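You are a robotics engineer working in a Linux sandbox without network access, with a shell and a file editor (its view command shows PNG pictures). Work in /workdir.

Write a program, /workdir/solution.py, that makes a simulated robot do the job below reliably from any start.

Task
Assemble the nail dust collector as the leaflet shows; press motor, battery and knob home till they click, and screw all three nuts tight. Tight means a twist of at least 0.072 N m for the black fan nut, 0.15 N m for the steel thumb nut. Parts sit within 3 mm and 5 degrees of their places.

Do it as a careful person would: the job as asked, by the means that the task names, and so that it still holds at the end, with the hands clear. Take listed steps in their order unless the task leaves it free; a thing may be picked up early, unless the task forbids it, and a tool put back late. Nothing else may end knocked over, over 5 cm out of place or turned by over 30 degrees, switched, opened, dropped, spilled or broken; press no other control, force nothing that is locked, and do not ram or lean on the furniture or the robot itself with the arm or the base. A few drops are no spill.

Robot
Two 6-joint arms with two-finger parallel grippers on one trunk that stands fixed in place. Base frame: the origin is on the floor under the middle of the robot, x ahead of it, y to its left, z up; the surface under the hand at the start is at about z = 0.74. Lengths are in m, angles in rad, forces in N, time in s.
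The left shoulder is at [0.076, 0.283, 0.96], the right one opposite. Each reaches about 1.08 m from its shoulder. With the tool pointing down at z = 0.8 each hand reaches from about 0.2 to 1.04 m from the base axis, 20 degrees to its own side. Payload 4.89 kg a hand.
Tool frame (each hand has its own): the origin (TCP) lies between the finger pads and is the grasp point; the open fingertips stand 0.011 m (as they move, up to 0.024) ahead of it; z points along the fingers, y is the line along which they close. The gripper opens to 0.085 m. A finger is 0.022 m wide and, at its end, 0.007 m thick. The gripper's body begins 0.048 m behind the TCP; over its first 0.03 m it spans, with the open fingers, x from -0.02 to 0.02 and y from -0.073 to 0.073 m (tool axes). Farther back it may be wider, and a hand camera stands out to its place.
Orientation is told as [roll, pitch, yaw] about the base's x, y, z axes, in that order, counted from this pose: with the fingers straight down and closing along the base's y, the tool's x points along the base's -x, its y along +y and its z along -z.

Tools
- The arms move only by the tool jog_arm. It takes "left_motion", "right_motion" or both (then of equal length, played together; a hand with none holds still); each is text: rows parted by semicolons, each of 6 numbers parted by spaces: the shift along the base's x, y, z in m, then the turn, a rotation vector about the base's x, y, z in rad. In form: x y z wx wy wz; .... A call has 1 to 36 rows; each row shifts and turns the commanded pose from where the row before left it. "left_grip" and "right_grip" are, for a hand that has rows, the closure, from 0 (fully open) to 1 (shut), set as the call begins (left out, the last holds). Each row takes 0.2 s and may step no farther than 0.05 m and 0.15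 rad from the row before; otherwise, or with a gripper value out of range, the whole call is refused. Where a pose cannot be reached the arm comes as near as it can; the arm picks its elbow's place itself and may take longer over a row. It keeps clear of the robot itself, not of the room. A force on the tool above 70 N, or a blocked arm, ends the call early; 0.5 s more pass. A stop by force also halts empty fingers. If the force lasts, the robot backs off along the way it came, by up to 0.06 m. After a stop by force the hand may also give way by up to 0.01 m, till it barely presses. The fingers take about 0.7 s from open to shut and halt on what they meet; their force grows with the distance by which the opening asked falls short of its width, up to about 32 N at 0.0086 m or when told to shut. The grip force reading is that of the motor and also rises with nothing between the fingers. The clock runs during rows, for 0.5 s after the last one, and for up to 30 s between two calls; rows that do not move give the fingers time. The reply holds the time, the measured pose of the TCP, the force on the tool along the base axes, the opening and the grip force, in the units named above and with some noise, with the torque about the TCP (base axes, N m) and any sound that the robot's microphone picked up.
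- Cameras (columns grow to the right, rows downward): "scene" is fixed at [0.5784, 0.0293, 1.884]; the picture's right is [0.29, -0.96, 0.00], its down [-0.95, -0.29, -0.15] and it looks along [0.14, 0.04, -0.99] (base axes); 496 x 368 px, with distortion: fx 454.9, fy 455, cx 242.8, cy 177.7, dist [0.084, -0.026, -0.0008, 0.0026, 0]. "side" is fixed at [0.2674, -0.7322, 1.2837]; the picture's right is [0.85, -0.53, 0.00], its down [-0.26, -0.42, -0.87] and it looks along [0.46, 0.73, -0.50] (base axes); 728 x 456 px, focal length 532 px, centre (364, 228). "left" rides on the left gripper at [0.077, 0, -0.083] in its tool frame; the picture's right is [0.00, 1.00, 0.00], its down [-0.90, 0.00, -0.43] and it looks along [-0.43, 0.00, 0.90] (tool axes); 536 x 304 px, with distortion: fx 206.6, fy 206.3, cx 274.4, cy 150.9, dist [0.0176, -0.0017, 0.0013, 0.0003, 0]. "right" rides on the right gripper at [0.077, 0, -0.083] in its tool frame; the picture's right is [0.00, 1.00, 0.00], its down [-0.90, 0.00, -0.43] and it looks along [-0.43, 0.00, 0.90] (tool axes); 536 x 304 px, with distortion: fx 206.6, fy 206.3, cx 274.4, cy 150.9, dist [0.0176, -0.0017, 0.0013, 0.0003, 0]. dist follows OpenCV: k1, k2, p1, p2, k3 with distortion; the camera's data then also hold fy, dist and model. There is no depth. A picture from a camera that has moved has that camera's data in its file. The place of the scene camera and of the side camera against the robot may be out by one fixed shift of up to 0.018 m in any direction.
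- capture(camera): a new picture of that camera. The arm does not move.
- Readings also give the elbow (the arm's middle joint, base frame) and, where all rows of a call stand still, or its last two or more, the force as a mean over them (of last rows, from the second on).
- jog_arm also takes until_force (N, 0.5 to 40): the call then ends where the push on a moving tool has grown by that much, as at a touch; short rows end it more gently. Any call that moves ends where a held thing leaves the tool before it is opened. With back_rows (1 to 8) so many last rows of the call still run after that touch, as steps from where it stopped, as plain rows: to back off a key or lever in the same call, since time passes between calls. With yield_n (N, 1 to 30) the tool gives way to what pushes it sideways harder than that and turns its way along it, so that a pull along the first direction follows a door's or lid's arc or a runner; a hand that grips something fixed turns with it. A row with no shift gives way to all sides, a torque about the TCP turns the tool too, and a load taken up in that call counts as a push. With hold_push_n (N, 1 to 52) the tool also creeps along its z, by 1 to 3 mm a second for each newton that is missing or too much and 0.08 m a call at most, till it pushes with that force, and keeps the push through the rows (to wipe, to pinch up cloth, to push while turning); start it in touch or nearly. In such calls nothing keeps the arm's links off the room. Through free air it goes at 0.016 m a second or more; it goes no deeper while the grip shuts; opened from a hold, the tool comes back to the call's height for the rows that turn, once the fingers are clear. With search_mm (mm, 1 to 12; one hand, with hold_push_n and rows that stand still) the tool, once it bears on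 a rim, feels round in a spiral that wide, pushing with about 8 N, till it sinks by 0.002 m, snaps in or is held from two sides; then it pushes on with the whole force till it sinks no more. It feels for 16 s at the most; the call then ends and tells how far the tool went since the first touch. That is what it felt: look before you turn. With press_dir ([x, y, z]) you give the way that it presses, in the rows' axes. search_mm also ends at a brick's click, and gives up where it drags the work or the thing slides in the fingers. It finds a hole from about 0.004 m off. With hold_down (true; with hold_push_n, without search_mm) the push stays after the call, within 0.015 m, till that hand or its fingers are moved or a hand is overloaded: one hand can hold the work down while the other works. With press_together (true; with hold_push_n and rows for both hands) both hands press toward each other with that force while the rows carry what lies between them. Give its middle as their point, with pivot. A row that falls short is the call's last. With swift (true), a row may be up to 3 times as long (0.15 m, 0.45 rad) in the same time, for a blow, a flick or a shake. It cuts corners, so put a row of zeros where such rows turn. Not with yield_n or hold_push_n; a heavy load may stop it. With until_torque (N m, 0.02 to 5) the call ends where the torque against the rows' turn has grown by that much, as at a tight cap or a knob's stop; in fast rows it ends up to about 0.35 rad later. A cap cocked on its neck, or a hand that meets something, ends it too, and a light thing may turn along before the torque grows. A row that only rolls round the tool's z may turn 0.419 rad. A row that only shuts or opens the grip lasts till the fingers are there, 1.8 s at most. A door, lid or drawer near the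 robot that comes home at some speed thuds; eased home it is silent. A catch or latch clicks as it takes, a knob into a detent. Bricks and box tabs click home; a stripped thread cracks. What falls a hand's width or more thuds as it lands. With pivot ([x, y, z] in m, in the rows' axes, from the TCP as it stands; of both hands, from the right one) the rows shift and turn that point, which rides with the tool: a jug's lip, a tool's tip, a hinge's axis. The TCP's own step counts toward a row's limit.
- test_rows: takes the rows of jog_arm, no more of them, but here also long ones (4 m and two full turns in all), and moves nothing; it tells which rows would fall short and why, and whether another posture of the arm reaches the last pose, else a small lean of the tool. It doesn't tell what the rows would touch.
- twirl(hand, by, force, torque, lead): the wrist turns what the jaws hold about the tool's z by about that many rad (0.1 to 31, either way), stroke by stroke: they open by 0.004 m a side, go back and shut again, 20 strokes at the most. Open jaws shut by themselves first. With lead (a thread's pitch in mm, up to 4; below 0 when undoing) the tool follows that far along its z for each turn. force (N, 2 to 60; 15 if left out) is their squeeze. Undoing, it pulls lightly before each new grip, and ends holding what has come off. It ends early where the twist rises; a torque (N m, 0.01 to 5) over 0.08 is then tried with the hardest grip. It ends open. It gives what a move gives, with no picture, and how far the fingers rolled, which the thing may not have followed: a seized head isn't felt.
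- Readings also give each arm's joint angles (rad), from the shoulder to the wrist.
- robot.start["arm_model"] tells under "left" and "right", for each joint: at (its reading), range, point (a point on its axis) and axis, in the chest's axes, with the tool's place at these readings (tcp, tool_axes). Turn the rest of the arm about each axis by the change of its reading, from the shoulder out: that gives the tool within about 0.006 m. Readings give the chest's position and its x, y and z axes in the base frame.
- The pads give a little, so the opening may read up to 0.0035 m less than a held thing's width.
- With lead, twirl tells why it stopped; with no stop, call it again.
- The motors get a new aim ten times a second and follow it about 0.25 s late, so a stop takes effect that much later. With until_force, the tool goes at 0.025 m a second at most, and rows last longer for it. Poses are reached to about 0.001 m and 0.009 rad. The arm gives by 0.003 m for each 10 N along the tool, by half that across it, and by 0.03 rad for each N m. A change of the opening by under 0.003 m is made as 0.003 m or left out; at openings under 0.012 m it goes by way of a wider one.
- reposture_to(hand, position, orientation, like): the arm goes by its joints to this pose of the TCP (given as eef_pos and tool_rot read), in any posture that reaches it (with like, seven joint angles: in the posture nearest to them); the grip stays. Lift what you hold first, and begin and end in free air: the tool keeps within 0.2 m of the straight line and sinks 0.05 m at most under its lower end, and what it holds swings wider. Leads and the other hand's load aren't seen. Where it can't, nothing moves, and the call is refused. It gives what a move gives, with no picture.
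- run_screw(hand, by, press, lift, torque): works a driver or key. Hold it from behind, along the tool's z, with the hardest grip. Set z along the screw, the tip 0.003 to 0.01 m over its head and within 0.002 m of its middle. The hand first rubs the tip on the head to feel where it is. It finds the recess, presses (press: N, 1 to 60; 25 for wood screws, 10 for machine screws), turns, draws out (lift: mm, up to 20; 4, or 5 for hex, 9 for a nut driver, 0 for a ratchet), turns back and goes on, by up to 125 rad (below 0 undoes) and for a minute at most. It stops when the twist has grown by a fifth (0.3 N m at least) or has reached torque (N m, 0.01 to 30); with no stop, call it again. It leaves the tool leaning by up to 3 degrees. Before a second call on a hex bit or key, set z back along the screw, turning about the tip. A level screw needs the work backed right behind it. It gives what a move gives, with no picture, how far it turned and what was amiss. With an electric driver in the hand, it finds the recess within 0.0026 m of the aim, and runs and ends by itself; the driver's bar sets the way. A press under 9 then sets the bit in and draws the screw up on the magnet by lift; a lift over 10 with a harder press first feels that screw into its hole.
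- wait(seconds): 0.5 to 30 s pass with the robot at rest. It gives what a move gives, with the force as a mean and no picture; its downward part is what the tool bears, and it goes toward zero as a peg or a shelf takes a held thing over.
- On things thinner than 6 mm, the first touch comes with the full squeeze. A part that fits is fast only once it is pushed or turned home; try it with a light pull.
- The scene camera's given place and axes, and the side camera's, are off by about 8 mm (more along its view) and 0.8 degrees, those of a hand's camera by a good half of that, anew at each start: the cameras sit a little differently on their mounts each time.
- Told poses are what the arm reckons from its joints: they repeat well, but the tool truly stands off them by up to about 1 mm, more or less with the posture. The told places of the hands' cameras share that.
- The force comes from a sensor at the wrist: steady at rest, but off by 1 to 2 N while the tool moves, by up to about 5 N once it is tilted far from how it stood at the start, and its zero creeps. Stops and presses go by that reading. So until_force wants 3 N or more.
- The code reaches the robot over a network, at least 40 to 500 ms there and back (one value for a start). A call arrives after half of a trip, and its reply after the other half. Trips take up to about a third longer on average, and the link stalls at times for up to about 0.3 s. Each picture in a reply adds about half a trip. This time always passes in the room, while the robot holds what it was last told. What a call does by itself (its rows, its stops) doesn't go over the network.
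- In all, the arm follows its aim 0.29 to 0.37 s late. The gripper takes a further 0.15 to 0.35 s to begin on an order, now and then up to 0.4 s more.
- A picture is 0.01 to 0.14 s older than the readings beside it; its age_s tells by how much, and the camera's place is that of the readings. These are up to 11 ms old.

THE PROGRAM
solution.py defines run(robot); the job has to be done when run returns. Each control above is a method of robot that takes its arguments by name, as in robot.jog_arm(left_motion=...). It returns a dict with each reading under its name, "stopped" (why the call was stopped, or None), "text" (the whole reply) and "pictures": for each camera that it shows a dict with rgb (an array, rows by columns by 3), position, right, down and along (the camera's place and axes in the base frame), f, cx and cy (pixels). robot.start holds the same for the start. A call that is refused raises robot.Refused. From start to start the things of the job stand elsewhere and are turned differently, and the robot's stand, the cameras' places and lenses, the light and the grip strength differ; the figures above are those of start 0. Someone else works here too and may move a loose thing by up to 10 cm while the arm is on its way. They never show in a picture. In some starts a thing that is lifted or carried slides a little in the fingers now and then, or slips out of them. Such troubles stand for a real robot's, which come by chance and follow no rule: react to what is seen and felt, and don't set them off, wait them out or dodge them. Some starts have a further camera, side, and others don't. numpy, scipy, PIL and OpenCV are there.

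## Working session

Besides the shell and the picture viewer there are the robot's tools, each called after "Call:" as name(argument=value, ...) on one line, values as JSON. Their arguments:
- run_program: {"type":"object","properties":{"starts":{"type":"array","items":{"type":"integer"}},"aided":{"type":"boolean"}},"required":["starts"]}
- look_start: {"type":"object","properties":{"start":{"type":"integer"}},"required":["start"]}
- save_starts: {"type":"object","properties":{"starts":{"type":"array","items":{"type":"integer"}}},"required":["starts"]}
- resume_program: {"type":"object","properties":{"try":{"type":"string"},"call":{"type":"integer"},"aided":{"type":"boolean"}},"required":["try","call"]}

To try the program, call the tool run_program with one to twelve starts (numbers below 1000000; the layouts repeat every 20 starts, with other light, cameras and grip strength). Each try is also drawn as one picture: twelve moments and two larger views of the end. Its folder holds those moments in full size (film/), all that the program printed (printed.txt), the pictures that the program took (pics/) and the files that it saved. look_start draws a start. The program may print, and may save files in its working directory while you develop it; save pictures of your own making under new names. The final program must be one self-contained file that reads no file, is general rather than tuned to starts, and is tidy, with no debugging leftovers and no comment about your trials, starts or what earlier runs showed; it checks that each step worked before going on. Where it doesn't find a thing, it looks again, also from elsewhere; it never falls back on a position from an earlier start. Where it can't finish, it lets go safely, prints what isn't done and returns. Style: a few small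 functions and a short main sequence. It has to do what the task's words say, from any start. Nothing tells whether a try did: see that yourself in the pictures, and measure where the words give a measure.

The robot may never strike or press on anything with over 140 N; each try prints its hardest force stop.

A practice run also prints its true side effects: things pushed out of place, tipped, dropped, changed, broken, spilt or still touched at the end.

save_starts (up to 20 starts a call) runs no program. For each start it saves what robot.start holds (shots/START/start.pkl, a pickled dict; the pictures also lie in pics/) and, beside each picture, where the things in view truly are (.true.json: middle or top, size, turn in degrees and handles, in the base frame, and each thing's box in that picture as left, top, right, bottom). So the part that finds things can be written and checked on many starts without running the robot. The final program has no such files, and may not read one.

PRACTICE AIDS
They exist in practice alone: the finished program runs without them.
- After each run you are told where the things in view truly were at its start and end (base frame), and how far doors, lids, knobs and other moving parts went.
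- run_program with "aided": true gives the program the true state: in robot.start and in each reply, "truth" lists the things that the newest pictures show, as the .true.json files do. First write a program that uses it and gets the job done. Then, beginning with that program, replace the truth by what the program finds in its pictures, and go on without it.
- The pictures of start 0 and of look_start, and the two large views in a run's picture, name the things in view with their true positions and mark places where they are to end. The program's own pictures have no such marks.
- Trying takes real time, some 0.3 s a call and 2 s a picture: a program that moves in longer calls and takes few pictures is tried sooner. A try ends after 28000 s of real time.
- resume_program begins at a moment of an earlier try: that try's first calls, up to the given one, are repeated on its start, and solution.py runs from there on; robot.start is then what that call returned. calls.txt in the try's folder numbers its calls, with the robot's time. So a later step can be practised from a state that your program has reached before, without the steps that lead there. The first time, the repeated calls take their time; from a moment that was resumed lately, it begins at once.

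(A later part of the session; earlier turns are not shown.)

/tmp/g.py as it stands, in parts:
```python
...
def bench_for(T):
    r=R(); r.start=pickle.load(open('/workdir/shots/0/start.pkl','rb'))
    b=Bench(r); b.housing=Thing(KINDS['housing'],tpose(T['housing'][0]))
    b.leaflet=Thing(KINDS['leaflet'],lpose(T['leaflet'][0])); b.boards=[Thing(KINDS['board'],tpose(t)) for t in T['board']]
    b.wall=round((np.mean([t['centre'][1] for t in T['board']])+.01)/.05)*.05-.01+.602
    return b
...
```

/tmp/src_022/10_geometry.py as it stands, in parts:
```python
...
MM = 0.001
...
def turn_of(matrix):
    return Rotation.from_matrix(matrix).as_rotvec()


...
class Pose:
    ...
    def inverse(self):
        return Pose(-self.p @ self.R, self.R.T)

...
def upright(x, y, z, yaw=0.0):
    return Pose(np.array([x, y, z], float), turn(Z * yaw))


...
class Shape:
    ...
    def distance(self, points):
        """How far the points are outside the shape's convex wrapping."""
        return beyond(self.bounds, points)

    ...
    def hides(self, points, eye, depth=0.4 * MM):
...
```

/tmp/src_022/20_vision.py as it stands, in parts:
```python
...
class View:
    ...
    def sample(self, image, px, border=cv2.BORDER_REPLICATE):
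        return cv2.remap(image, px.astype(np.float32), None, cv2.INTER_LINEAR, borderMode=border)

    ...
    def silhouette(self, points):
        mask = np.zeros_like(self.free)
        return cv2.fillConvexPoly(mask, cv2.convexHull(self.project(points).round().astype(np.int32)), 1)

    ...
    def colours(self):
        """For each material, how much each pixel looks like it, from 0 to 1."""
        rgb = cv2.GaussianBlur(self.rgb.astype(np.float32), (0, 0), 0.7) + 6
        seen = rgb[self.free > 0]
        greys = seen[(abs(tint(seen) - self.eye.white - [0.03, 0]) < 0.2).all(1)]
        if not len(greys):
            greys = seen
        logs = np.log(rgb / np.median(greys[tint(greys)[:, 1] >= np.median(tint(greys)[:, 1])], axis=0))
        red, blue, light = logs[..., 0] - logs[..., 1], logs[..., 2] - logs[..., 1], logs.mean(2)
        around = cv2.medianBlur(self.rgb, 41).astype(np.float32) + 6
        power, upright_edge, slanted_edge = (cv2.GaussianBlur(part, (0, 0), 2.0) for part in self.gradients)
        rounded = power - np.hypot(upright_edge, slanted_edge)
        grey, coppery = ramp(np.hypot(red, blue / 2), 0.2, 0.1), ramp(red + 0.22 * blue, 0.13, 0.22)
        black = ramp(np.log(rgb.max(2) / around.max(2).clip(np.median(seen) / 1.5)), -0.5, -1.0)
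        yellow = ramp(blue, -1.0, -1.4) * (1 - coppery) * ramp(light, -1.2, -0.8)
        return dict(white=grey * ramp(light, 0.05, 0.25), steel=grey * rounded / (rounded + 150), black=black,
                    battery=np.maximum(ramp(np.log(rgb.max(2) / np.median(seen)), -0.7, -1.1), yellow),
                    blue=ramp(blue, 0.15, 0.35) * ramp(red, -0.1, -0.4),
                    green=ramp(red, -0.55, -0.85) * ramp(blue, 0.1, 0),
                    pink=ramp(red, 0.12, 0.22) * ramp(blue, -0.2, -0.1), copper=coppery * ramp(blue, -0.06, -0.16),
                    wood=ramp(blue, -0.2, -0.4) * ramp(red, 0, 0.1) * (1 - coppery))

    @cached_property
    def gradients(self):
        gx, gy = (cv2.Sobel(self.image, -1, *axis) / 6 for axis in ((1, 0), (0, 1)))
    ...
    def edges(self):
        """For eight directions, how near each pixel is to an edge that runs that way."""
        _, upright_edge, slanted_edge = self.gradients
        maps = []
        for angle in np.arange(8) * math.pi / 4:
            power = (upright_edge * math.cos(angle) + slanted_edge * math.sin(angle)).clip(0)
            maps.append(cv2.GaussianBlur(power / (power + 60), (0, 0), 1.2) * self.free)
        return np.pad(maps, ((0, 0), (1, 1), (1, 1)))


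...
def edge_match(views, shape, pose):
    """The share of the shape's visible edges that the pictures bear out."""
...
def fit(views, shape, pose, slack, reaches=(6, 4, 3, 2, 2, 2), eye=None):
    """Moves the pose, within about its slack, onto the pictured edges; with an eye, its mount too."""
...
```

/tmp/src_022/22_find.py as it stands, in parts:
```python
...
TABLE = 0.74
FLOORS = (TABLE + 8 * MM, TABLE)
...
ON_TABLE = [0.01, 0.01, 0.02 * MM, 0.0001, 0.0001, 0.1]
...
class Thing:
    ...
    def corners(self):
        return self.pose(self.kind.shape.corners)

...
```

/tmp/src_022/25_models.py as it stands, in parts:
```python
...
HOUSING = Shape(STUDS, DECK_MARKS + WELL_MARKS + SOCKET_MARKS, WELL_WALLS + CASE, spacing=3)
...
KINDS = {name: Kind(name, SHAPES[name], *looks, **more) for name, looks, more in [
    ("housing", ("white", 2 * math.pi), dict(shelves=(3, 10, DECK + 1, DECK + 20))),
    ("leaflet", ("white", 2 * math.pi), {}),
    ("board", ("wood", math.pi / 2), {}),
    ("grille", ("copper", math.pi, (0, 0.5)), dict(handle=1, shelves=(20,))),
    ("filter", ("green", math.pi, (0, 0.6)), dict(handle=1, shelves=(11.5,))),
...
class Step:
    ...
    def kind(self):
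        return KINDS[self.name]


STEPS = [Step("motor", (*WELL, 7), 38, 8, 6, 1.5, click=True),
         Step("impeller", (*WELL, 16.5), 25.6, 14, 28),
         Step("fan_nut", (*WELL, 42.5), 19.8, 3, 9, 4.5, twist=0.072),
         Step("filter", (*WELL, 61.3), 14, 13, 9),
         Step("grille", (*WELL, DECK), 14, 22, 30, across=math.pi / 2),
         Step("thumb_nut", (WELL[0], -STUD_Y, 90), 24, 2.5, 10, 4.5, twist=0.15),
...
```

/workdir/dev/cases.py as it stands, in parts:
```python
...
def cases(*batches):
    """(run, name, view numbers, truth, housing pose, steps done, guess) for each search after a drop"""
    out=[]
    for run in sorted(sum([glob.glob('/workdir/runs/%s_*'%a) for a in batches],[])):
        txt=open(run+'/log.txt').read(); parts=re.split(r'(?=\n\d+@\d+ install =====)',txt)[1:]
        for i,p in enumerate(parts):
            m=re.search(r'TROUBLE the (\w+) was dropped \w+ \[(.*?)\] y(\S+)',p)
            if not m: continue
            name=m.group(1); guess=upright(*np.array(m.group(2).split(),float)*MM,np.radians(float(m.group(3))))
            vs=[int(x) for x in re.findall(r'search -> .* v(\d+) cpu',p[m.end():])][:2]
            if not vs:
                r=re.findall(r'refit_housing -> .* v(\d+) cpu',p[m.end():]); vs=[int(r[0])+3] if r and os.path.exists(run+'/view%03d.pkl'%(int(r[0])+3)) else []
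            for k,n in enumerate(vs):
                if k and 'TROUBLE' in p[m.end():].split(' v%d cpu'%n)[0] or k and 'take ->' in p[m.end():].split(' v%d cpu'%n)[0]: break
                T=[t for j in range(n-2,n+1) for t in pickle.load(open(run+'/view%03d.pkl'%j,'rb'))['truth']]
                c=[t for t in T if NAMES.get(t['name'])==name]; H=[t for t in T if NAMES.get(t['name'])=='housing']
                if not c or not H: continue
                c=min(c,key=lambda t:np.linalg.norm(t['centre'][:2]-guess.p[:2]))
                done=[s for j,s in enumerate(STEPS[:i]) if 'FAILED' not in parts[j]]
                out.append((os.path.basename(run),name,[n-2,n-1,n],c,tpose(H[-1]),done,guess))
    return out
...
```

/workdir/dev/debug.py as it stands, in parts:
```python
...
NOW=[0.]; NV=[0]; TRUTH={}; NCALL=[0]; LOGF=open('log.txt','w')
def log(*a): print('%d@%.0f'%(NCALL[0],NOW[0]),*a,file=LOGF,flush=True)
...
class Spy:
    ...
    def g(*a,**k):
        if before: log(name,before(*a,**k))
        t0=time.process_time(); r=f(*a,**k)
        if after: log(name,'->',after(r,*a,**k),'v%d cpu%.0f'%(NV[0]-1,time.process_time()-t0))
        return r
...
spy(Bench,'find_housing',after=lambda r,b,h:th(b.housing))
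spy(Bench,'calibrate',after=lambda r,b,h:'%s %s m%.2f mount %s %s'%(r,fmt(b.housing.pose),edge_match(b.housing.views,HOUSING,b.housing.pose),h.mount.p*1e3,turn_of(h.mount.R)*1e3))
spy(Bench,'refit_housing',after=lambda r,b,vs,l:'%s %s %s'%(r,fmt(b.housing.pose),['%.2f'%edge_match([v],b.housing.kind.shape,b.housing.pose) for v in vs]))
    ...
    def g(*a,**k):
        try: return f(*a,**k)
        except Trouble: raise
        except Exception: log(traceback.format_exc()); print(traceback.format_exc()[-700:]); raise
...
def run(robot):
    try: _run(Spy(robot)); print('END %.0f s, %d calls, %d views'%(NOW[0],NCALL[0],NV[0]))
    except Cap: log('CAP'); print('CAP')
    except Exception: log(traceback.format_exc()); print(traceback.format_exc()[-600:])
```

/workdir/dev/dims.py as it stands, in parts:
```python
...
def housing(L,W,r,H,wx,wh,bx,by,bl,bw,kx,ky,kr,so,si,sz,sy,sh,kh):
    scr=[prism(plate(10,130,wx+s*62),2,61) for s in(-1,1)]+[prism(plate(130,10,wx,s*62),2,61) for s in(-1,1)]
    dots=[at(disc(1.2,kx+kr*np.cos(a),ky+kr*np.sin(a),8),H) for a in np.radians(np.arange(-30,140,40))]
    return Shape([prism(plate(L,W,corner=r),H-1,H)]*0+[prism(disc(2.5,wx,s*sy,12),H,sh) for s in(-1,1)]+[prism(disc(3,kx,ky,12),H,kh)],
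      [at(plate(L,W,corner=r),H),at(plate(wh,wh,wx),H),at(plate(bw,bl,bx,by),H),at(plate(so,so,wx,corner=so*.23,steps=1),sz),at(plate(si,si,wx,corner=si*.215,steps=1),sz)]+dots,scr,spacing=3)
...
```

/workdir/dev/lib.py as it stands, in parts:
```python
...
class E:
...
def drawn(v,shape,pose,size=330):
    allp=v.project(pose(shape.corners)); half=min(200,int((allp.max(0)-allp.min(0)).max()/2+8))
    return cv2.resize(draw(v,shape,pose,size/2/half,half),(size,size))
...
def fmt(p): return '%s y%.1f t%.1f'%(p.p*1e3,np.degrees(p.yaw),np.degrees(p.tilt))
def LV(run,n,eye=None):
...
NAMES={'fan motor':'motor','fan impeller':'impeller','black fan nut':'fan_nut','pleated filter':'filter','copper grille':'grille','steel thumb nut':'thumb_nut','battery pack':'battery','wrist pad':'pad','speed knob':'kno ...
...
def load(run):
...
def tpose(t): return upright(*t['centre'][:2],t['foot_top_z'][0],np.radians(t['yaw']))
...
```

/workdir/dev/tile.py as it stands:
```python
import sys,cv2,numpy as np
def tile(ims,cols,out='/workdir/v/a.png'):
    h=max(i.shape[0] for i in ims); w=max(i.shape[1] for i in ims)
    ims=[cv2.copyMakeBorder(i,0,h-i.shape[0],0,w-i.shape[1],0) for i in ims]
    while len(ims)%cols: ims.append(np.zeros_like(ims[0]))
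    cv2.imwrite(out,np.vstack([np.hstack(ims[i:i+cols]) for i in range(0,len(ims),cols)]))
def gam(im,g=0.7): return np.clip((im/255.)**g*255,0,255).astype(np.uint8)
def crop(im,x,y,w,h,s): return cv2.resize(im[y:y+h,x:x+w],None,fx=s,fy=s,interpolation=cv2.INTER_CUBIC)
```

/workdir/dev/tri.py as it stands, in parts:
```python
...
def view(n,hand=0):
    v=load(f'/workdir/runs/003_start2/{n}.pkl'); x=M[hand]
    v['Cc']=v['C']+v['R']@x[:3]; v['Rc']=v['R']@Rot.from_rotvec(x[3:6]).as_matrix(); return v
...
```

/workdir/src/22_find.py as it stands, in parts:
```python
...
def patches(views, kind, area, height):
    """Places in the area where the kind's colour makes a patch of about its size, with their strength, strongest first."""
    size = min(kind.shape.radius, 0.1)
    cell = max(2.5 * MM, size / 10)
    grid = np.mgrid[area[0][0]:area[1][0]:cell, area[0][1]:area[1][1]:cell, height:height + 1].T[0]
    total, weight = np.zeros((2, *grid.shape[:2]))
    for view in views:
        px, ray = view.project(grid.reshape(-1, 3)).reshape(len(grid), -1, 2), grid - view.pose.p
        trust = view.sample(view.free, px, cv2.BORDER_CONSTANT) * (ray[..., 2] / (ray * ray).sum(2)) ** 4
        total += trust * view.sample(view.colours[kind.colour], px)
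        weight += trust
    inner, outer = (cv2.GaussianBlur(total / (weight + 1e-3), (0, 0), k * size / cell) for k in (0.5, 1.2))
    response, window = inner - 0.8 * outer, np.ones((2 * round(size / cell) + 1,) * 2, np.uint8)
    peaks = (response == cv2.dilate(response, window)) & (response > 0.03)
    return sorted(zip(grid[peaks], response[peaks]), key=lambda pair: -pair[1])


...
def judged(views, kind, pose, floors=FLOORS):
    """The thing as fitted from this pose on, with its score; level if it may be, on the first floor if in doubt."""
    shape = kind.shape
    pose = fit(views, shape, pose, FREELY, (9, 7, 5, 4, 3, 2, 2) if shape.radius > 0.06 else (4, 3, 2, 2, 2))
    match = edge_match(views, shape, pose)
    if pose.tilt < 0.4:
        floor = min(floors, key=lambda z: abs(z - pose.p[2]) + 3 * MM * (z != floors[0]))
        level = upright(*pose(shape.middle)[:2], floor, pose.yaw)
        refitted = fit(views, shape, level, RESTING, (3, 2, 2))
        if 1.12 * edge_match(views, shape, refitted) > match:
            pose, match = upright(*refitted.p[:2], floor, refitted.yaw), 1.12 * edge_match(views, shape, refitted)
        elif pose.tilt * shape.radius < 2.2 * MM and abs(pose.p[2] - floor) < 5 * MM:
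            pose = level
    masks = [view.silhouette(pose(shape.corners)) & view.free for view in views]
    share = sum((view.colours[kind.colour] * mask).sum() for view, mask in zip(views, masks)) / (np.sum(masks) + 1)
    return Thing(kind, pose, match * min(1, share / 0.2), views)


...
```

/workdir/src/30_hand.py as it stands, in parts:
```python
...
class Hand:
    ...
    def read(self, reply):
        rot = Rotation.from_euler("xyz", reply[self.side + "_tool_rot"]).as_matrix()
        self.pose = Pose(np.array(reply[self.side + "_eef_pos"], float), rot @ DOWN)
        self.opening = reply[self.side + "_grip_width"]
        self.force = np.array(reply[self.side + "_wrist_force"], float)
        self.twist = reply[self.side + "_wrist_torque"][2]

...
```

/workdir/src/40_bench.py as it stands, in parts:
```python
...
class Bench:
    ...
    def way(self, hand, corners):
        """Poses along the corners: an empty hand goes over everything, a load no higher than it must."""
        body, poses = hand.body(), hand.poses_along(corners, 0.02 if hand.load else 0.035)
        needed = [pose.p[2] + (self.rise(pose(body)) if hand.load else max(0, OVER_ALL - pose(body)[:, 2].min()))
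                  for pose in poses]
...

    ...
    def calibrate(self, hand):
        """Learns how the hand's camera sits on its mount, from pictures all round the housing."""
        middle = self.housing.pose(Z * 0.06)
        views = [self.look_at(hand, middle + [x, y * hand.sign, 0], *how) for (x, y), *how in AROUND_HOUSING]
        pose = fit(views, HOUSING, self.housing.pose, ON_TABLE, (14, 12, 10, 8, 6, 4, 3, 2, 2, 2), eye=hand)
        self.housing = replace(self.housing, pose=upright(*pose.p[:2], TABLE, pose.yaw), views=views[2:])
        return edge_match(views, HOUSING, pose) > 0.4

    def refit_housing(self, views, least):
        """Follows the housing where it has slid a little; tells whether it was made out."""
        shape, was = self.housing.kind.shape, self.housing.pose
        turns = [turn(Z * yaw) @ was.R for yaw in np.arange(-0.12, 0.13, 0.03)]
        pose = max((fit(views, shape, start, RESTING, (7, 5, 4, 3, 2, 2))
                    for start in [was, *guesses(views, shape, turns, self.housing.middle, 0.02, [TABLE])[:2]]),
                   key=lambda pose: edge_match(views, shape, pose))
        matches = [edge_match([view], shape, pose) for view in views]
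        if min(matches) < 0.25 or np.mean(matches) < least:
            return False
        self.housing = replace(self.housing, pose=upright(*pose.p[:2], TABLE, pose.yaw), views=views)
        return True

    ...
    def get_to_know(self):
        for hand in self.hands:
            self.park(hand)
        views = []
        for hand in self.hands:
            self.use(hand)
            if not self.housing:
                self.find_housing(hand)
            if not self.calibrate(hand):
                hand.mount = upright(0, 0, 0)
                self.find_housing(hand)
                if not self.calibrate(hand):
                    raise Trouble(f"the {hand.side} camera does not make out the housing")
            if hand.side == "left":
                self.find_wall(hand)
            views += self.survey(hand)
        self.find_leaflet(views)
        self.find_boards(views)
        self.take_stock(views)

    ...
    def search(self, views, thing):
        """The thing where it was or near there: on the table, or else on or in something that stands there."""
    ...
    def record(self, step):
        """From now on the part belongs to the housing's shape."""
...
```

View /workdir/v/a.png

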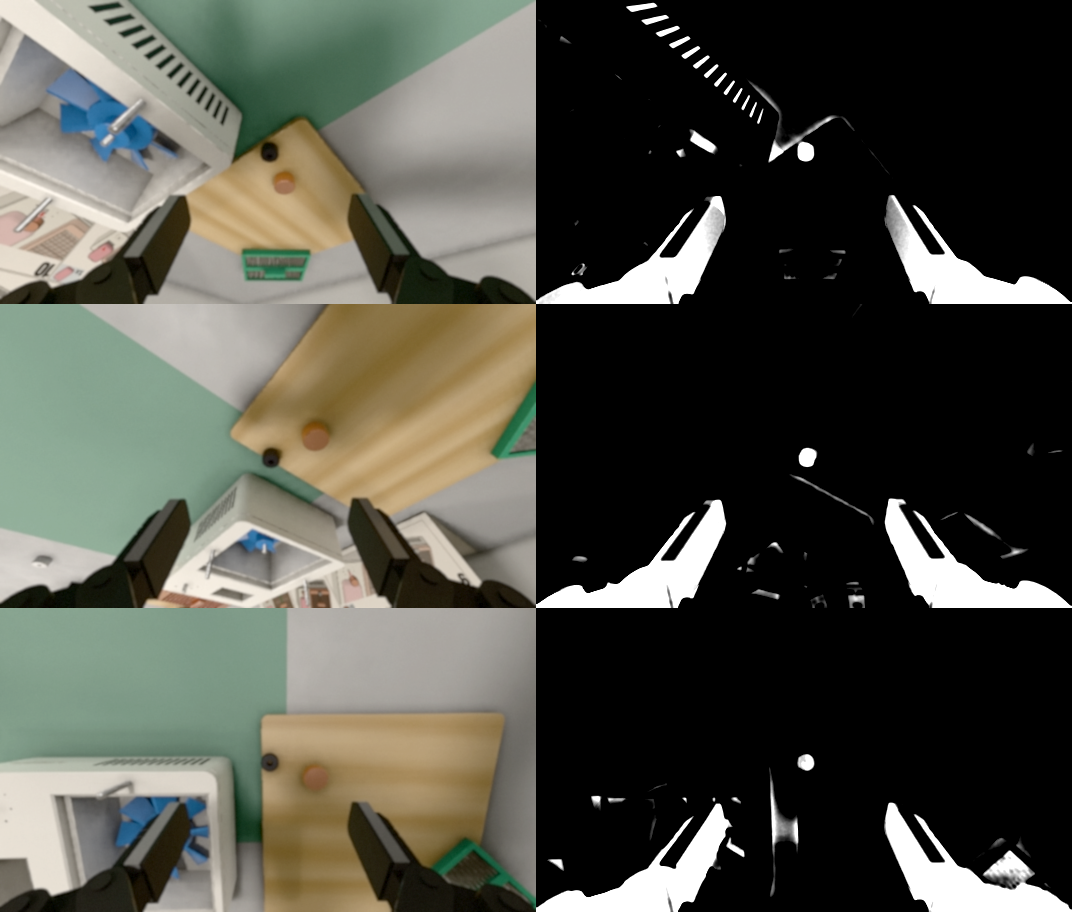

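```bash
cd /workdir; grep -h "calibrate" runs/025_*/log.txt | sed "s/  */ /g" | cut -c1-150; head -4 runs/025_start77/log.txt | cut -c1-160; cat > /tmp/m.py <<'E'
from lib import *
run='025_start77'
eye=E(); vs=[LV(run,n,eye) for n in range(3,9)]
H=tpose(next(t for v in vs for t in v.truth if 'housing' in t['name'])); print(fmt(H))
for start in ([0,0,0,0,0,0],):
    p=fit(vs,HOUSING,H,ON_TABLE,(14,12,10,8,6,4,3,2,2,2),eye=eye)
    print(fmt(p),eye.mount.p*1e3,turn_of(eye.mount.R)*1e3,[round(edge_match([v],HOUSING,p),2) for v in vs])
d=pickle.load(open(f'/workdir/runs/{run}/view085.pkl','rb')); eye.mount=Pose(*d['mount'])
p=fit(vs,HOUSING,H,ON_TABLE); print(fmt(p),[round(edge_match([v],HOUSING,p),2) for v in vs])
tile([drawn(v,HOUSING,p,420) for v in vs],3)
E
./py /tmp/m.py
```

```text
21@39 calibrate -> True [670.3 6.6 740. ] y-77.5 t0.0 m0.67 mount [ 0.7 -0.5 -5.2] [3.9 7.3 2.9] v8 cpu0
48@81 calibrate -> True [670.8 6.5 740. ] y-77.5 t0.0 m0.61 mount [ 1.3 2.9 -6. ] [ 2.4 1.2 -5.6] v20 cpu0
21@38 calibrate -> True [633.2 -26.3 740. ] y-95.1 t0.0 m0.70 mount [-4.6 3.7 3.6] [-6.2 -3.7 1.4] v8 cpu0
48@81 calibrate -> True [633.3 -25.6 740. ] y-95.2 t0.0 m0.62 mount [-1.8 0.6 2. ] [ 1.1 -0.4 -1. ] v20 cpu0
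21@34 calibrate -> True [862.5 27.7 740. ] y-81.1 t0.0 m0.42 mount [-2.4 0.4 9.1] [22.3 15.6 7.8] v8 cpu0
48@73 calibrate -> True [861. 29. 740.] y-80.6 t0.0 m0.67 mount [-2.9 4.4 10.5] [14.6 5.5 -4.1] v20 cpu0
21@37 calibrate -> True [636.1 -16.6 740. ] y-101.9 t0.0 m0.69 mount [ 2.5 0.3 -1. ] [4.2 1.5 5.1] v8 cpu0
48@80 calibrate -> True [636.4 -16.6 740. ] y-101.9 t0.0 m0.72 mount [ 3. 0.4 -9.1] [ 2.8 1.5 -3.4] v20 cpu0
21@41 calibrate -> True [669.1 -12.8 740. ] y-90.7 t0.0 m0.64 mount [0.9 6.8 3.5] [-2.5 -4.5 3.4] v8 cpu0
48@86 calibrate -> True [668.9 -13.9 740. ] y-90.8 t0.0 m0.72 mount [-2.8 -3.2 4.4] [-10.2 -3.6 5. ] v20 cpu0
21@36 calibrate -> True [727.5 33.3 740. ] y-104.7 t0.0 m0.59 mount [ 0.2 -1. 5.1] [ 0.9 4.5 -3.9] v8 cpu0
48@74 calibrate -> True [727.5 32.9 740. ] y-104.8 t0.0 m0.70 mount [-0.9 4.6 1.1] [-1.8 1.6 1.9] v20 cpu0
21@37 calibrate -> True [767.8 28.6 740. ] y-104.4 t0.0 m0.44 mount [ 2.1 2.8 12.1] [2. 3.7 0. ] v8 cpu0
48@78 calibrate -> True [770. 29.1 740. ] y-104.5 t0.0 m0.64 mount [4.4 2.2 8.5] [-3.4 -3.9 -4.6] v20 cpu0
21@36 calibrate -> True [606.9 -28.9 740. ] y-92.3 t0.0 m0.70 mount [ 4.8 4. -4.4] [ 5. 0.2 -1.5] v8 cpu0
48@76 calibrate -> True [606.6 -28.9 740. ] y-92.3 t0.0 m0.70 mount [-6.2 -0.1 5.8] [ 4.9 -4.1 -0.9] v20 cpu0
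21@42 calibrate -> True [660.5 76.7 740. ] y-84.1 t0.0 m0.77 mount [-3.6 3.3 -1.2] [ 6.3 4.7 -4.5] v8 cpu0
48@88 calibrate -> True [660.5 76.9 740. ] y-84.0 t0.0 m0.66 mount [-3.6 -0.9 6. ] [-0.7 -4.9 -1.9] v20 cpu0
21@38 calibrate -> True [598.4 -4.6 740. ] y-88.5 t0.0 m0.70 mount [1.6 3.9 1.4] [-0.1 10.2 -4.4] v8 cpu0
48@80 calibrate -> True [598.6 -4.5 740. ] y-88.6 t0.0 m0.59 mount [ 5.4 -1.5 0.6] [ 3.5 0.1 -0.6] v20 cpu0
21@42 calibrate -> True [671.7 55.6 740. ] y-90.6 t0.0 m0.70 mount [-0.9 1.6 10.5] [-0.7 -4. -4.9] v8 cpu0
48@80 calibrate -> True [671.4 56.1 740. ] y-90.7 t0.0 m0.58 mount [2.5 1.4 7.2] [10.2 7.3 6.2] v20 cpu0
21@37 calibrate -> True [648.2 -24.9 740. ] y-91.6 t0.0 m0.67 mount [-4.5 -4.1 1.9] [ 4.3 -2.7 1.1] v8 cpu0
48@78 calibrate -> True [648. -25.4 740. ] y-91.5 t0.0 m0.68 mount [ 1.8 -6.8 -2.4] [ 2. -5. 7.3] v20 cpu0
8@11 find_housing -> housing [863.3  27.5 740. ] y-80.7 t0.0 s0.80 v2 cpu3
21@34 calibrate -> True [862.5  27.7 740. ] y-81.1 t0.0 m0.42 mount [-2.4  0.4  9.1] [22.3 15.6  7.8] v8 cpu0
48@73 calibrate -> True [861.  29. 740.] y-80.6 t0.0 m0.67 mount [-2.9  4.4 10.5] [14.6  5.5 -4.1] v20 cpu0
51@77 find_wall -> 0.6460000000000002 v21 cpu0
[861.  29. 740.] y-81.0 t0.0
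[861.2  28.4 740. ] y-80.7 t0.0 [ 1.1 -4.  12.8] [ 4.1 -1.3 -2.1] [np.float64(0.67), np.float64(0.63), np.float64(0.79), np.float64(0.56), np.float64(0.65), np.float64(0.48)]
[862.5  27.7 740. ] y-81.1 t0.0 [np.float64(0.55), np.float64(0.42), np.float64(0.24), np.float64(0.51), np.float64(0.63), np.float64(0.08)]
```

View /workdir/v/a.png

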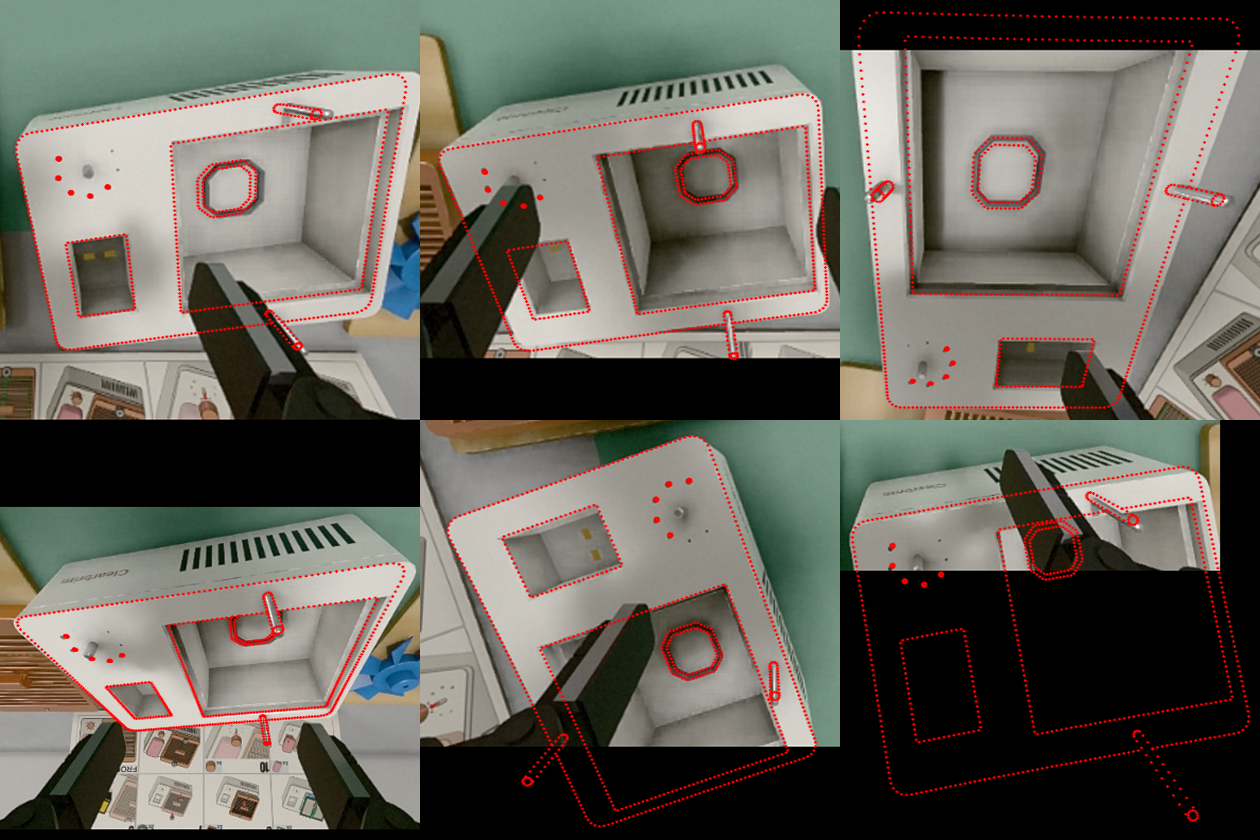

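```bash
cd /workdir; cat > /tmp/c.py <<'E'
from lib import *
import re,time
RE=(14,12,10,8,6,4,3,2,2,2)
runs=sorted(sum([glob.glob('/workdir/runs/%s_*'%a) for a in ('015','016','017','018','019','025')],[]))
res=[]
for run in runs[int(sys.argv[1])::2]:
    txt=open(run+'/log.txt').read(); run=os.path.basename(run)
    P=re.findall(r'(find_housing|calibrate) -> \w+ \[(.*?)\] y(\S+) t\S+ [sm](\S+).* v(\d+) cpu',txt)[:3]
    if [p[0] for p in P]!=['find_housing','calibrate','calibrate']: print(run,'skip'); continue
    for a,b in zip(P,P[1:]):
        H=upright(*np.array(a[1].split(),float)*MM,np.radians(float(a[2]))); n=int(b[4])
        eye=E(); vs=[LV(run,k,eye) for k in range(n-5,n+1)]; out=[]; t0=time.process_time()
        for x in ([0,0,0,0,0,0],[0,0,10,0,0,0],[0,0,-10,0,0,0]):
            eye.mount=Pose(np.array(x[:3])*MM,np.eye(3)); p=H
            for rep in range(2):
                p=fit(vs,HOUSING,p,ON_TABLE,RE,eye=eye); out.append(edge_match(vs,HOUSING,p))
        out=np.array(out)
        if out.max()-out[0]>.02 or out.max()<.55: print(run,vs[0].side,b[3],(out*100).round(),'cpu%.1f'%(time.process_time()-t0),flush=True)
        res.append(out)
res=np.array(res); print(len(res),'loss>0.03:',((res.max(1)[:,None]-res)>.03).sum(0),np.percentile(res.max(1),[0,5,25,50])*100)
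E
export OMP_NUM_THREADS=1 OPENBLAS_NUM_THREADS=1; (./py /tmp/c.py 0 > /tmp/c0.txt 2>&1 & ./py /tmp/c.py 1 > /tmp/c1.txt 2>&1; wait); cat /tmp/c0.txt /tmp/c1.txt
```

```text
025_start77 right 0.42 [45. 66. 66. 66. 29. 32.] cpu1.1
025_start81 right 0.44 [52. 70. 70. 70. 33. 70.] cpu1.2
72 loss>0.03: [2 0 4 0 6 1] [58.5 59.8 64.9 69.9]
015_start58 skip
70 loss>0.03: [0 0 2 0 5 0] [60.  61.1 67.4 70.6]
```

```bash
cd /workdir; W=200 ./lg 025_start75 175 260 | grep -v "^ " | cut -c1-190; echo; W=200 ./lg 025_start84 595 765 | cut -c1-170 | grep -v refit
```

```text
180@359 refit_housing -> True [670.4 6.4 740. ] y-77.5 t0.0 ['0.69', '0.85'] v56
190@375 search -> fan_nut [458.4 -5.5 740. ] y123.3 t0.0 s0.83 v59
190@375 inspect -> right fan_nut [458.4 -5.5 740. ] y123.3 t0.0 s0.83 v59
190@375 best_grasp -> price 0 sq 1 wall 524 str 462 [458.4 -5.5 766.8] head 0.06 tilt 0.00 w20 o36 room {} v59
195@383 r feel{6} [458.8 -5.2 767.3] yaw 0.06 F [1. 0.3 0.5] T [-6. 14. 2.] w 36.4 ff 0 
197@386 take -> w 19.9 held [ -0.2 0. -27.3] y120.0 t0.0 v60
201@394 check_load v61 was 0.26 slid 0.52 dz 0.8 free 0.54 d [ 0.3 -0.5 1. ] t6.4
201@394 refit_housing -> True [670.1 6.4 740. ] y-77.6 t0.0 ['0.54', '0.74', '0.78'] v61
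204@401 r feel{5} [660.5 47.4 809.1] yaw 2.35 F [ 0.8 -0.3 4.6] T [-5. 26. 2.] w 19.9 ff 28 
204@401 lower -> -0.7 at [-0.1 -0.5] v61
204@401 bring_in -> goal [660.9 47.5 809.8] off [-0.4 -0.1 -0.7] v61
204@401 TROUBLE the fan_nut slides over the thread
205@402 set_down right
205@402 free_spot -> [459.8 -3.6 740. ] v61
208@413 r feel{4} [449.8 -3.9 768.8] yaw 0.00 F [ 3.6 -1.3 3.7] T [20. 60. 13.] w 19.9 ff 28 r13 touch
216@427 refit_housing -> True [670.3 6.4 740. ] y-77.6 t0.0 ['0.67', '0.84'] v63
226@443 search -> fan_nut [467. -3.4 754.2] y0.0 t180.0 s0.86 v66
226@443 inspect -> right fan_nut [467. -3.4 754.2] y0.0 t180.0 s0.86 v66
226@443 best_grasp -> price 227 sq 0 wall 523 str 386 [454.6 -3.5 767.4] head 0.01 tilt 0.55 w19 o35 room {} v66
231@452 r feel{6} [455. -3.8 767.1] yaw 0.00 F [ 2.9 -2.1 2.5] T [27. 55. 17.] w 34.7 ff 0 
233@455 take -> w 19.9 held [ 3.5 0. -17.1] y-180.0 t148.5 v67
233@455 set_down right
233@455 free_spot -> [460. -3.6 740. ] v67
236@463 r feel{4} [469.2 -18.6 765.7] yaw -0.99 F [ 2.6 0.5 -2.5] T [28. 40. 27.] w 19.9 ff 27 r13 touch
250@487 search -> fan_nut [463.8 -11.4 751.1] y120.1 t96.9 s0.63 v70
250@487 inspect -> right fan_nut [463.8 -11.4 751.1] y120.1 t96.9 s0.63 v70
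250@487 best_grasp -> price 40 sq 0 wall 454 str 510 [457. -0.4 767.6] head -1.02 tilt 0.55 w19 o35 room {} v70
255@497 r feel{6} [456.7 0.4 767.6] yaw -1.02 F [ 1.1 -0.2 1.3] T [ 7. 22. -3.] w 34.4 ff 0 
257@500 take -> w 19.9 held [ 3. -0. -21.4] y178.7 t65.4 v71
257@500 set_down right
257@500 free_spot -> [460. -3.6 740. ] v71
260@508 r feel{4} [469. -16.6 764. ] yaw -0.99 F [ 1.2 0. -1.9] T [29. 25. 8.] w 19.9 ff 28 r13 touch

596@1277 l feel{6} [614.7 341.4 776.6] yaw -0.05 F [ 1.3 -0.8 -0.5] T [11. 19. -1.] w 42.1 ff 0 
598@1281 take -> w 26.1 held [ -0.4 0. -28.7] y0.0 t0.0 v107
600@1286 l {} [479.8 255.1 791.7] yaw -0.04 F [ 1. -0.7 -1.6] T [ 8. 14. -2.] w 0.0 ff 21 r11 the held thing left the tool; the commanded pose is now the measured one
601@1288 TROUBLE the knob slipped out knob [479.1 254.9 763.1] y-2.6 t0.2 s0.00
618@1320 search -> knob [447.1 309.2 740. ] y3.4 t0.0 s0.68 v112
628@1338 search -> knob [447.4 308.8 740. ] y2.4 t0.0 s0.63 v115
628@1338 inspect -> left knob [447.4 308.8 740. ] y2.4 t0.0 s0.63 v115
628@1338 best_grasp -> price 0 sq 1 wall 108 str 285 [447.4 308.8 768.7] head 0.04 tilt 0.00 w26 o42 room {} v115
633@1348 l feel{6} [447.6 308.7 768.8] yaw 0.04 F [ 1.3 -1. -0.6] T [13. 18. -2.] w 42.1 ff 0 
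635@1352 take -> w 25.7 held [ -0.2 0. -28.9] y0.0 t0.0 v116
640@1365 check_load v117 was 0.21 slid 0.47 dz 1.2 free 0.61 d [-0.9 0.2 2. ] t2.3
643@1372 l feel{5} [544.8 -79.1 849.8] yaw -0.00 F [ 1.8 -0.9 0.1] T [12. 27. 0.] w 25.7 ff 31 r7 touch
643@1372 lower -> 10.9 at [-0.1 -0.1] v117
644@1390 l {push 12, 'search_mm': 4} [544.1 -79.5 847.7] yaw 0.02 F [ 1.4 -2.7 5.7] T [ 7. 13. 1.] w 25.7 ff 31 the left tool went since the first touch: [-0.0005, -0.000
649@1397 check_load v118 was 0.11 slid 0.44 dz 2.6 free 0.62 d [-0.7 0.2 3.3] t2.6
652@1404 l feel{5} [545. -79. 847.9] yaw 0.00 F [ 1.9 -1.2 -0.1] T [18. 31. -1.] w 25.7 ff 31 r8 touch
652@1404 lower -> 9.0 at [-0.2 0.1] v118
653@1422 l {push 12, 'search_mm': 4} [544.5 -78.8 847.3] yaw -0.01 F [ 0.2 -3.8 8.2] T [12. 37. -3.] w 25.7 ff 31 the left tool went since the first touch: [-0.0006, 0.00
658@1429 check_load v119 was 0.12 slid 0.11 dz -0.6 free 0.65 d [-1. 0.1 4. ] t2.9
661@1436 l feel{5} [545.2 -79.5 848.1] yaw 0.00 F [ 1.7 -0.8 -0.1] T [11. 25. 0.] w 25.7 ff 31 
661@1436 lower -> -3.2 at [ 0.2 -0.2] v119
661@1436 bring_in -> goal [545. -79.3 851.3] off [ 0.2 -0.2 -3.2] v119
662@1439 l {push 30} [545.4 -79.9 846.5] yaw 0.00 F [-4.4 4. 29.2] T [32. 42. -1.] w 25.7 ff 31 
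663@1442 l {push 4} [545.5 -80. 846.6] yaw 0.00 F [ 1. -0.4 4. ] T [15. 26. 0.] w 25.7 ff 30 
664@1445 l {push 45} [545.6 -80. 846.3] yaw 0.00 F [-5. 4.6 45.6] T [29. 53. -1.] w 25.7 ff 31 
665@1448 l {push 4} [545.5 -80. 846.3] yaw 0.00 F [1.4 0.2 3.6] T [ 8. 31. -1.] w 25.7 ff 31 
666@1451 l {push 45} [545.5 -80. 846.3] yaw 0.00 F [-7.7 5. 45.6] T [26. 51. -1.] w 25.7 ff 31 
667@1454 l {push 4} [545.6 -80. 846.3] yaw 0.00 F [ 1.2 -0.1 3.6] T [12. 29. -1.] w 25.7 ff 30 
667@1454 TROUBLE the knob does not click
668@1456 set_down left
668@1456 free_spot -> [390.3 4.5 740. ] v119
671@1466 l feel{4} [372.1 4.6 778.3] yaw -0.01 F [ 2.9 -1.3 0. ] T [16. 29. 6.] w 25.7 ff 31 
689@1500 search -> knob [391.9 9.4 755. ] y0.0 t180.0 s0.79 v124
689@1500 inspect -> left knob [391.9 9.4 755. ] y0.0 t180.0 s0.79 v124
689@1500 best_grasp -> price 221 sq 0 wall 382 str 351 [384.5 8.9 767.3] head 0.06 tilt 0.55 w25 o41 room {} v124
694@1511 l feel{6} [383.9 8.7 767.2] yaw 0.06 F [ 3.2 -1.3 0. ] T [16. 33. 7.] w 41.3 ff 0 
696@1514 take -> w 26.1 held [ 0.6 0. -14.6] y-180.0 t148.5 v125
696@1514 set_down left
696@1514 free_spot -> [390. 4.8 740. ] v125
700@1526 l feel{4} [400.1 -10. 764.7] yaw -1.00 F [ 1.5 -1.7 2. ] T [8. 7. 9.] w 26.1 ff 31 r12 touch
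714@1553 search -> knob [395.7 -4.9 753.6] y124.6 t94.8 s0.54 v128
714@1553 inspect -> left knob [395.7 -4.9 753.6] y124.6 t94.8 s0.54 v128
714@1553 best_grasp -> price 33 sq 0 wall 268 str 290 [386.7 9.3 768.1] head -1.01 tilt 0.55 w25 o41 room {} v128
719@1564 l feel{6} [386.7 10.1 768.5] yaw -1.00 F [ 2.6 -1.1 -0.3] T [ 12. 27. -17.] w 41.0 ff 0 
721@1568 take -> w 26.1 held [ 7.4 0. -21.8] y-177.8 t63.3 v129
721@1568 set_down left
721@1568 free_spot -> [390. 4.8 740. ] v129
725@1579 l feel{4} [397.3 -6.7 763.8] yaw -0.99 F [ 1.6 -1.8 1.9] T [11. 10. 12.] w 26.1 ff 31 r13 touch
739@1605 search -> knob [389.8 6.6 740. ] y125.9 t0.0 s0.74 v132
739@1605 inspect -> left knob [389.8 6.6 740. ] y125.9 t0.0 s0.74 v132
739@1605 best_grasp -> price 0 sq 1 wall 370 str 415 [389.8 6.6 768.7] head 0.10 tilt 0.00 w26 o42 room {} v132
744@1616 l feel{6} [390.3 6.6 768.7] yaw 0.10 F [ 1.7 -1.5 -0.6] T [22. 24. 0.] w 42.5 ff 0 
746@1619 take -> w 26.1 held [ -0.6 0. -28.8] y120.0 t0.0 v133
750@1626 check_load v134 was 0.35 slid 0.40 dz 0.4 free 0.58 d [-1.4 0.3 1.7] t5.6
753@1635 l feel{5} [545.4 -79.5 840.1] yaw 0.00 F [ 1.7 -1.7 0.1] T [24. 25. 0.] w 26.1 ff 31 r13 touch
753@1635 lower -> 1.3 at [ 0. -0.4] v134
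753@1635 bring_in -> goal [545.4 -79.1 838.8] off [ 0. -0.4 1.3] v134
754@1638 l {push 30} [546. -79.5 833.4] yaw -0.00 F [-1.8 3.2 29.8] T [45. 40. -7.] w 25.7 ff 30 HEARD snap 
755@1641 l {push 4} [546. -79.5 833.4] yaw -0.00 F [ 4.4 -1.6 4.2] T [30. 32. -5.] w 25.7 ff 31 
```

```bash
cd /workdir; cat > /tmp/sub.py <<'E'
def sub(f,a,b):
    s=open(f).read(); assert s.count(a)==1,(f,a,s.count(a)); open(f,'w').write(s.replace(a,b))
def cut(f,a,b,new=''):
    s=open(f).read(); i=s.index(a); j=s.index(b,i); open(f,'w').write(s[:i]+new+s[j:])
G='/workdir/src/10_geometry.py'; V='/workdir/src/20_vision.py'; F='/workdir/src/22_find.py'; M='/workdir/src/25_models.py'
H='/workdir/src/30_hand.py'; B='/workdir/src/40_bench.py'; J='/workdir/src/50_job.py'; D='/workdir/dev/debug.py'
E
python3 - <<'E'
exec(open('/tmp/sub.py').read())
sub(V,'how much each pixel looks like it, from 0 to 1."""','how much each pixel looks like it, from 0 to 255."""')
sub(V,'for part in self.gradients)','for part in self.gradients())')
sub(V,'''        return dict(white=''','''        maps = dict(white=''')
sub(V,'''(1 - coppery))

    @cached_property
    def gradients''','''(1 - coppery))
        return {name: np.uint8(255 * likeness) for name, likeness in maps.items()}

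    def gradients''')
sub(V,'_, upright_edge, slanted_edge = self.gradients\n','_, upright_edge, slanted_edge = self.gradients()\n')
sub(V,'an edge that runs that way."""','an edge that runs that way, from 0 to 255."""')
sub(V,'maps.append(cv2.GaussianBlur(power / (power + 60), (0, 0), 1.2) * self.free)','maps.append(np.uint8(cv2.GaussianBlur(255 * power / (power + 60), (0, 0), 1.2)) * self.free)')
sub(F,'view.sample(view.colours[kind.colour], px)\n','view.sample(view.colours[kind.colour], px) / 255\n')
sub(F,'share / 0.2)','share / 255 / 0.2)')
cut(B,'        pose = fit(views, HOUSING, self.housing.pose, ON_TABLE, (14','\n    def refit_housing','''        fits = []
        for depth in (0, 0.01, -0.01):
            hand.mount, pose = upright(0, 0, depth), self.housing.pose
            for _ in range(2):
                pose = fit(views, HOUSING, pose, ON_TABLE, (14, 12, 10, 8, 6, 4, 3, 2, 2, 2), eye=hand)
            fits.append((edge_match(views, HOUSING, pose), hand.mount, pose))
        match, hand.mount, pose = max(fits, key=lambda found: found[0])
        self.housing = replace(self.housing, pose=upright(*pose.p[:2], TABLE, pose.yaw), views=views[2:])
        return match
''')
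sub(B,'from pictures all round the housing."""','from pictures all round the housing; returns their match."""')
sub(B,'''            if not self.calibrate(hand):
                hand.mount''','''            if self.calibrate(hand) < 0.52:
                hand.mount''')
sub(B,'''                if not self.calibrate(hand):
''','''                if self.calibrate(hand) < 0.4:
''')
sub(D,"'%s %s m%.2f mount %s %s'%(r,fmt(b.housing.pose),edge_match(b.housing.views,HOUSING,b.housing.pose),","'True %s m%.2f mount %s %s'%(fmt(b.housing.pose),r,")
sub(D,"print('END %.0f s, %d calls, %d views'%(NOW[0],NCALL[0],NV[0]))","print('END %d views %d MB'%(NV[0],__import__('resource').getrusage(0).ru_maxrss/1e3))")
E
cat > dev/searches.py <<'E'
from lib import *
import re
sys.path.insert(0,'/tmp')
from g import bench_for
PO=r'(\w+) \[([-\d. ]+)\] y(\S+) t(\S+) s(\S+)'
def build(*batches):
    out=[]
    for path in sorted(sum([glob.glob('/workdir/runs/%s_*'%a) for a in batches],[])):
        run=os.path.basename(path); T={}; nv=-1; k=0; done=[]; poses=[]; drop=False
        def upto(n):
            nonlocal nv
            seen=[]
            for j in range(nv+1,n+1):
                d=pickle.load(open(f'{path}/view{j:03d}.pkl','rb')); now={}
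                for t in d.get('truth') or []:
                    if t['name'] in NAMES: now.setdefault(NAMES[t['name']],[]).append(t)
                for name,ts in now.items():
                    if name in('board','thumb_nut') and len(ts)<2 and name in T:
                        old=sorted(T[name],key=lambda u:-np.linalg.norm(np.array(u['centre'])-ts[0]['centre']))[:1]
                        ts=ts+[u for u in old if np.linalg.norm(np.array(u['centre'])-ts[0]['centre'])>.02]
                    T[name]=ts
                if j>n-3: seen.append((d,now))
            nv=max(nv,n); return seen
        failed=False
        for l in open(path+'/log.txt'):
            if 'install =====' in l:
                if k and not failed: done.append(k-1)
                k+=1; failed=False; drop=False
            if 'FAILED' in l: failed=True
            if 'was dropped' in l or 'slipped out' in l or 'off its thread' in l: drop=True
            if 'take ->' in l: drop=False
            m=re.search('search -> '+PO+r' v(\d+)',l)
            if m:
                n=int(m.group(6)); seen=upto(n); name=m.group(1)
                if len(seen)<3 or 'housing' not in T or len(T.get('board',[]))<2: continue
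                pts=[(Pose(*d['told']))(Z*.23) for d,_ in seen]; g=np.median(pts,0)
                c=[t for _,now in seen for t in now.get(name,[]) if not(name=='thumb_nut' and k==7 and abs(t['centre'][2]-.836)<.002)]
                c=min(c,key=lambda t:np.linalg.norm(t['centre'][:2]-g[:2]),default=None)
                res=upright(*np.array(m.group(2).split(),float)*MM,np.radians(float(m.group(3))))
                out.append(dict(run=run,n=n,name=name,guess=g,true=c,T={a:list(b) for a,b in T.items()},done=list(done),k=k,drop=drop,old=(res.p,float(m.group(4)),float(m.group(5)))))
    return out
def scene(c):
    T=c['T']; T.setdefault('leaflet',[dict(centre=np.add(T['housing'][0]['centre'],[.25,0,0]),yaw=-90)]); b=bench_for(T)
    for i in c['done']: b.record(STEPS[i])
    eye=None; vs=[]
    for n in range(c['n']-2,c['n']+1): v=LV(c['run'],n,eye); eye=v.eye; vs.append(v)
    for name,ts in T.items():
        for t in ts:
            if name in('housing','board','leaflet') or t['tilt']>3 or b.housing.distance(np.array([t['centre']]))[0]<0: continue
            if name==c['name'] and (name!='thumb_nut' or not c['true'] or np.linalg.norm(np.array(t['centre'])-c['true']['centre'])<.01): continue
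            b.loose.append(Thing(KINDS[name],tpose(t),.6))
    b.refit_housing(vs,0.25)
    return b,vs
if __name__=='__main__':
    C=build(*sys.argv[1:]); pickle.dump(C,open('/tmp/searches.pkl','wb')); print(len(C))
    import collections; N=collections.Counter()
    for c in C:
        t=c['true']; near=t and np.linalg.norm(t['centre'][:2]-c['guess'][:2])<.15
        ok=near and np.linalg.norm(c['old'][0]-t['centre'])<.005+np.ptp(KINDS[c['name']].shape.corners[:,2])/2 and c['old'][2]>.33
        N[c['name'],c['drop'],'ok' if ok else 'absent' if not near else 'bad']+=1
    for k in sorted(N): print(k,N[k])
E
for r in runs/01[4-9]_start6[0-4] runs/01[4-7]_start[2-5]0 runs/022_start63; do python3 -c "
import pickle,sys,os
f='$r/view020.pkl'
if os.path.exists(f): print('$r',bool(pickle.load(open(f,'rb')).get('truth')))" 2>/dev/null || ./py -c "print('x')"; done; ./py dev/searches.py 015 016 017 019 022 025
```

```text
runs/015_start60 True
runs/015_start62 True
runs/016_start60 True
runs/016_start62 True
runs/018_start63 False
runs/018_start64 False
runs/019_start63 True
runs/019_start64 True
runs/014_start40 True
runs/017_start20 True
runs/017_start30 True
runs/022_start63 True
700
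('battery', False, 'ok') 28
('battery', True, 'ok') 5
('fan_nut', False, 'absent') 5
('fan_nut', False, 'bad') 3
('fan_nut', False, 'ok') 83
('fan_nut', True, 'absent') 10
('fan_nut', True, 'bad') 29
('fan_nut', True, 'ok') 21
('filter', False, 'ok') 39
('filter', True, 'ok') 16
('grille', False, 'ok') 38
('grille', True, 'bad') 12
('grille', True, 'ok') 5
('impeller', False, 'ok') 73
('impeller', True, 'absent') 4
('impeller', True, 'bad') 25
('impeller', True, 'ok') 11
('knob', False, 'ok') 26
('knob', True, 'ok') 8
('motor', False, 'bad') 3
('motor', False, 'ok') 71
('motor', True, 'bad') 2
('motor', True, 'ok') 31
('pad', False, 'ok') 48
('pad', True, 'ok') 3
('thumb_nut', False, 'absent') 3
('thumb_nut', False, 'bad') 2
('thumb_nut', False, 'ok') 66
('thumb_nut', True, 'absent') 11
('thumb_nut', True, 'bad') 5
('thumb_nut', True, 'ok') 14
```

```bash
cd /workdir; cat > /tmp/f.py <<'E'
import lib
from searches import *
import time
C=pickle.load(open('/tmp/searches.pkl','rb')); out=[]
_j=lib.judged; REC=[]
def j(views,kind,pose,floors=FLOORS):
    t=_j(views,kind,pose,floors); REC.append(t); return t
lib.judged=j
rng=np.random.default_rng(0)
sel=[i for i,c in enumerate(C) if c['name'] in('fan_nut','thumb_nut','knob') or c['name'] in('motor','battery') and (c['drop'] or rng.random()<.4)]
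for i in sel[int(sys.argv[1])::2]:
    c=C[i]; b,vs=scene(c); kind=KINDS[c['name']]; REC.clear()
    lib.SURE=9 if i%3==0 else .62
    try: b.search(vs,Thing(kind,upright(*c['guess'][:2],.748),0))
    except Exception as e: print(c['run'],c['n'],e)
    seen=[]
    for t in sorted(REC,key=lambda t:-t.score):
        if t.score<.25 or any(np.linalg.norm(t.middle-m)<.006 for m in seen): continue
        seen.append(t.middle); F=[]
        for v in vs:
            m=v.silhouette(t.corners); ring=cv2.dilate(m,np.ones((11,11),np.uint8))-cv2.dilate(m,np.ones((5,5),np.uint8)); col=v.colours[kind.colour]/255
            pts=t.pose(kind.shape.corners[::3]); hid=b.housing.kind.shape.hides(b.housing.pose.inverse()(pts),b.housing.pose.inverse()(v.pose.p),2*MM).mean()
            F.append([edge_match([v],kind.shape,t.pose),(col*m*v.free).sum()/((m&v.free).sum()+1),(col*ring*v.free).sum()/((ring&v.free).sum()+1),(m&v.free).sum()/(m.sum()+1),hid,(m&v.free).sum(),v in t.views])
        err=min([np.linalg.norm(t.middle-u['centre']) for u in c['T'].get(c['name'],[])+[c['true']] if u],default=1)
        out.append(dict(i=i,name=c['name'],err=err,score=t.score,F=np.array(F),local=b.housing.pose.inverse()(t.middle),tilt=t.pose.tilt,pose=(t.pose.p,t.pose.R)))
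pickle.dump(out,open('/tmp/f%s.pkl'%sys.argv[1],'wb'))
E
export OMP_NUM_THREADS=1 OPENBLAS_NUM_THREADS=1; (./py /tmp/f.py 0 > /tmp/c0.txt 2>&1 & ./py /tmp/f.py 1 > /tmp/c1.txt 2>&1; wait); cat /tmp/c0.txt /tmp/c1.txt
```

```text
(no output)
```

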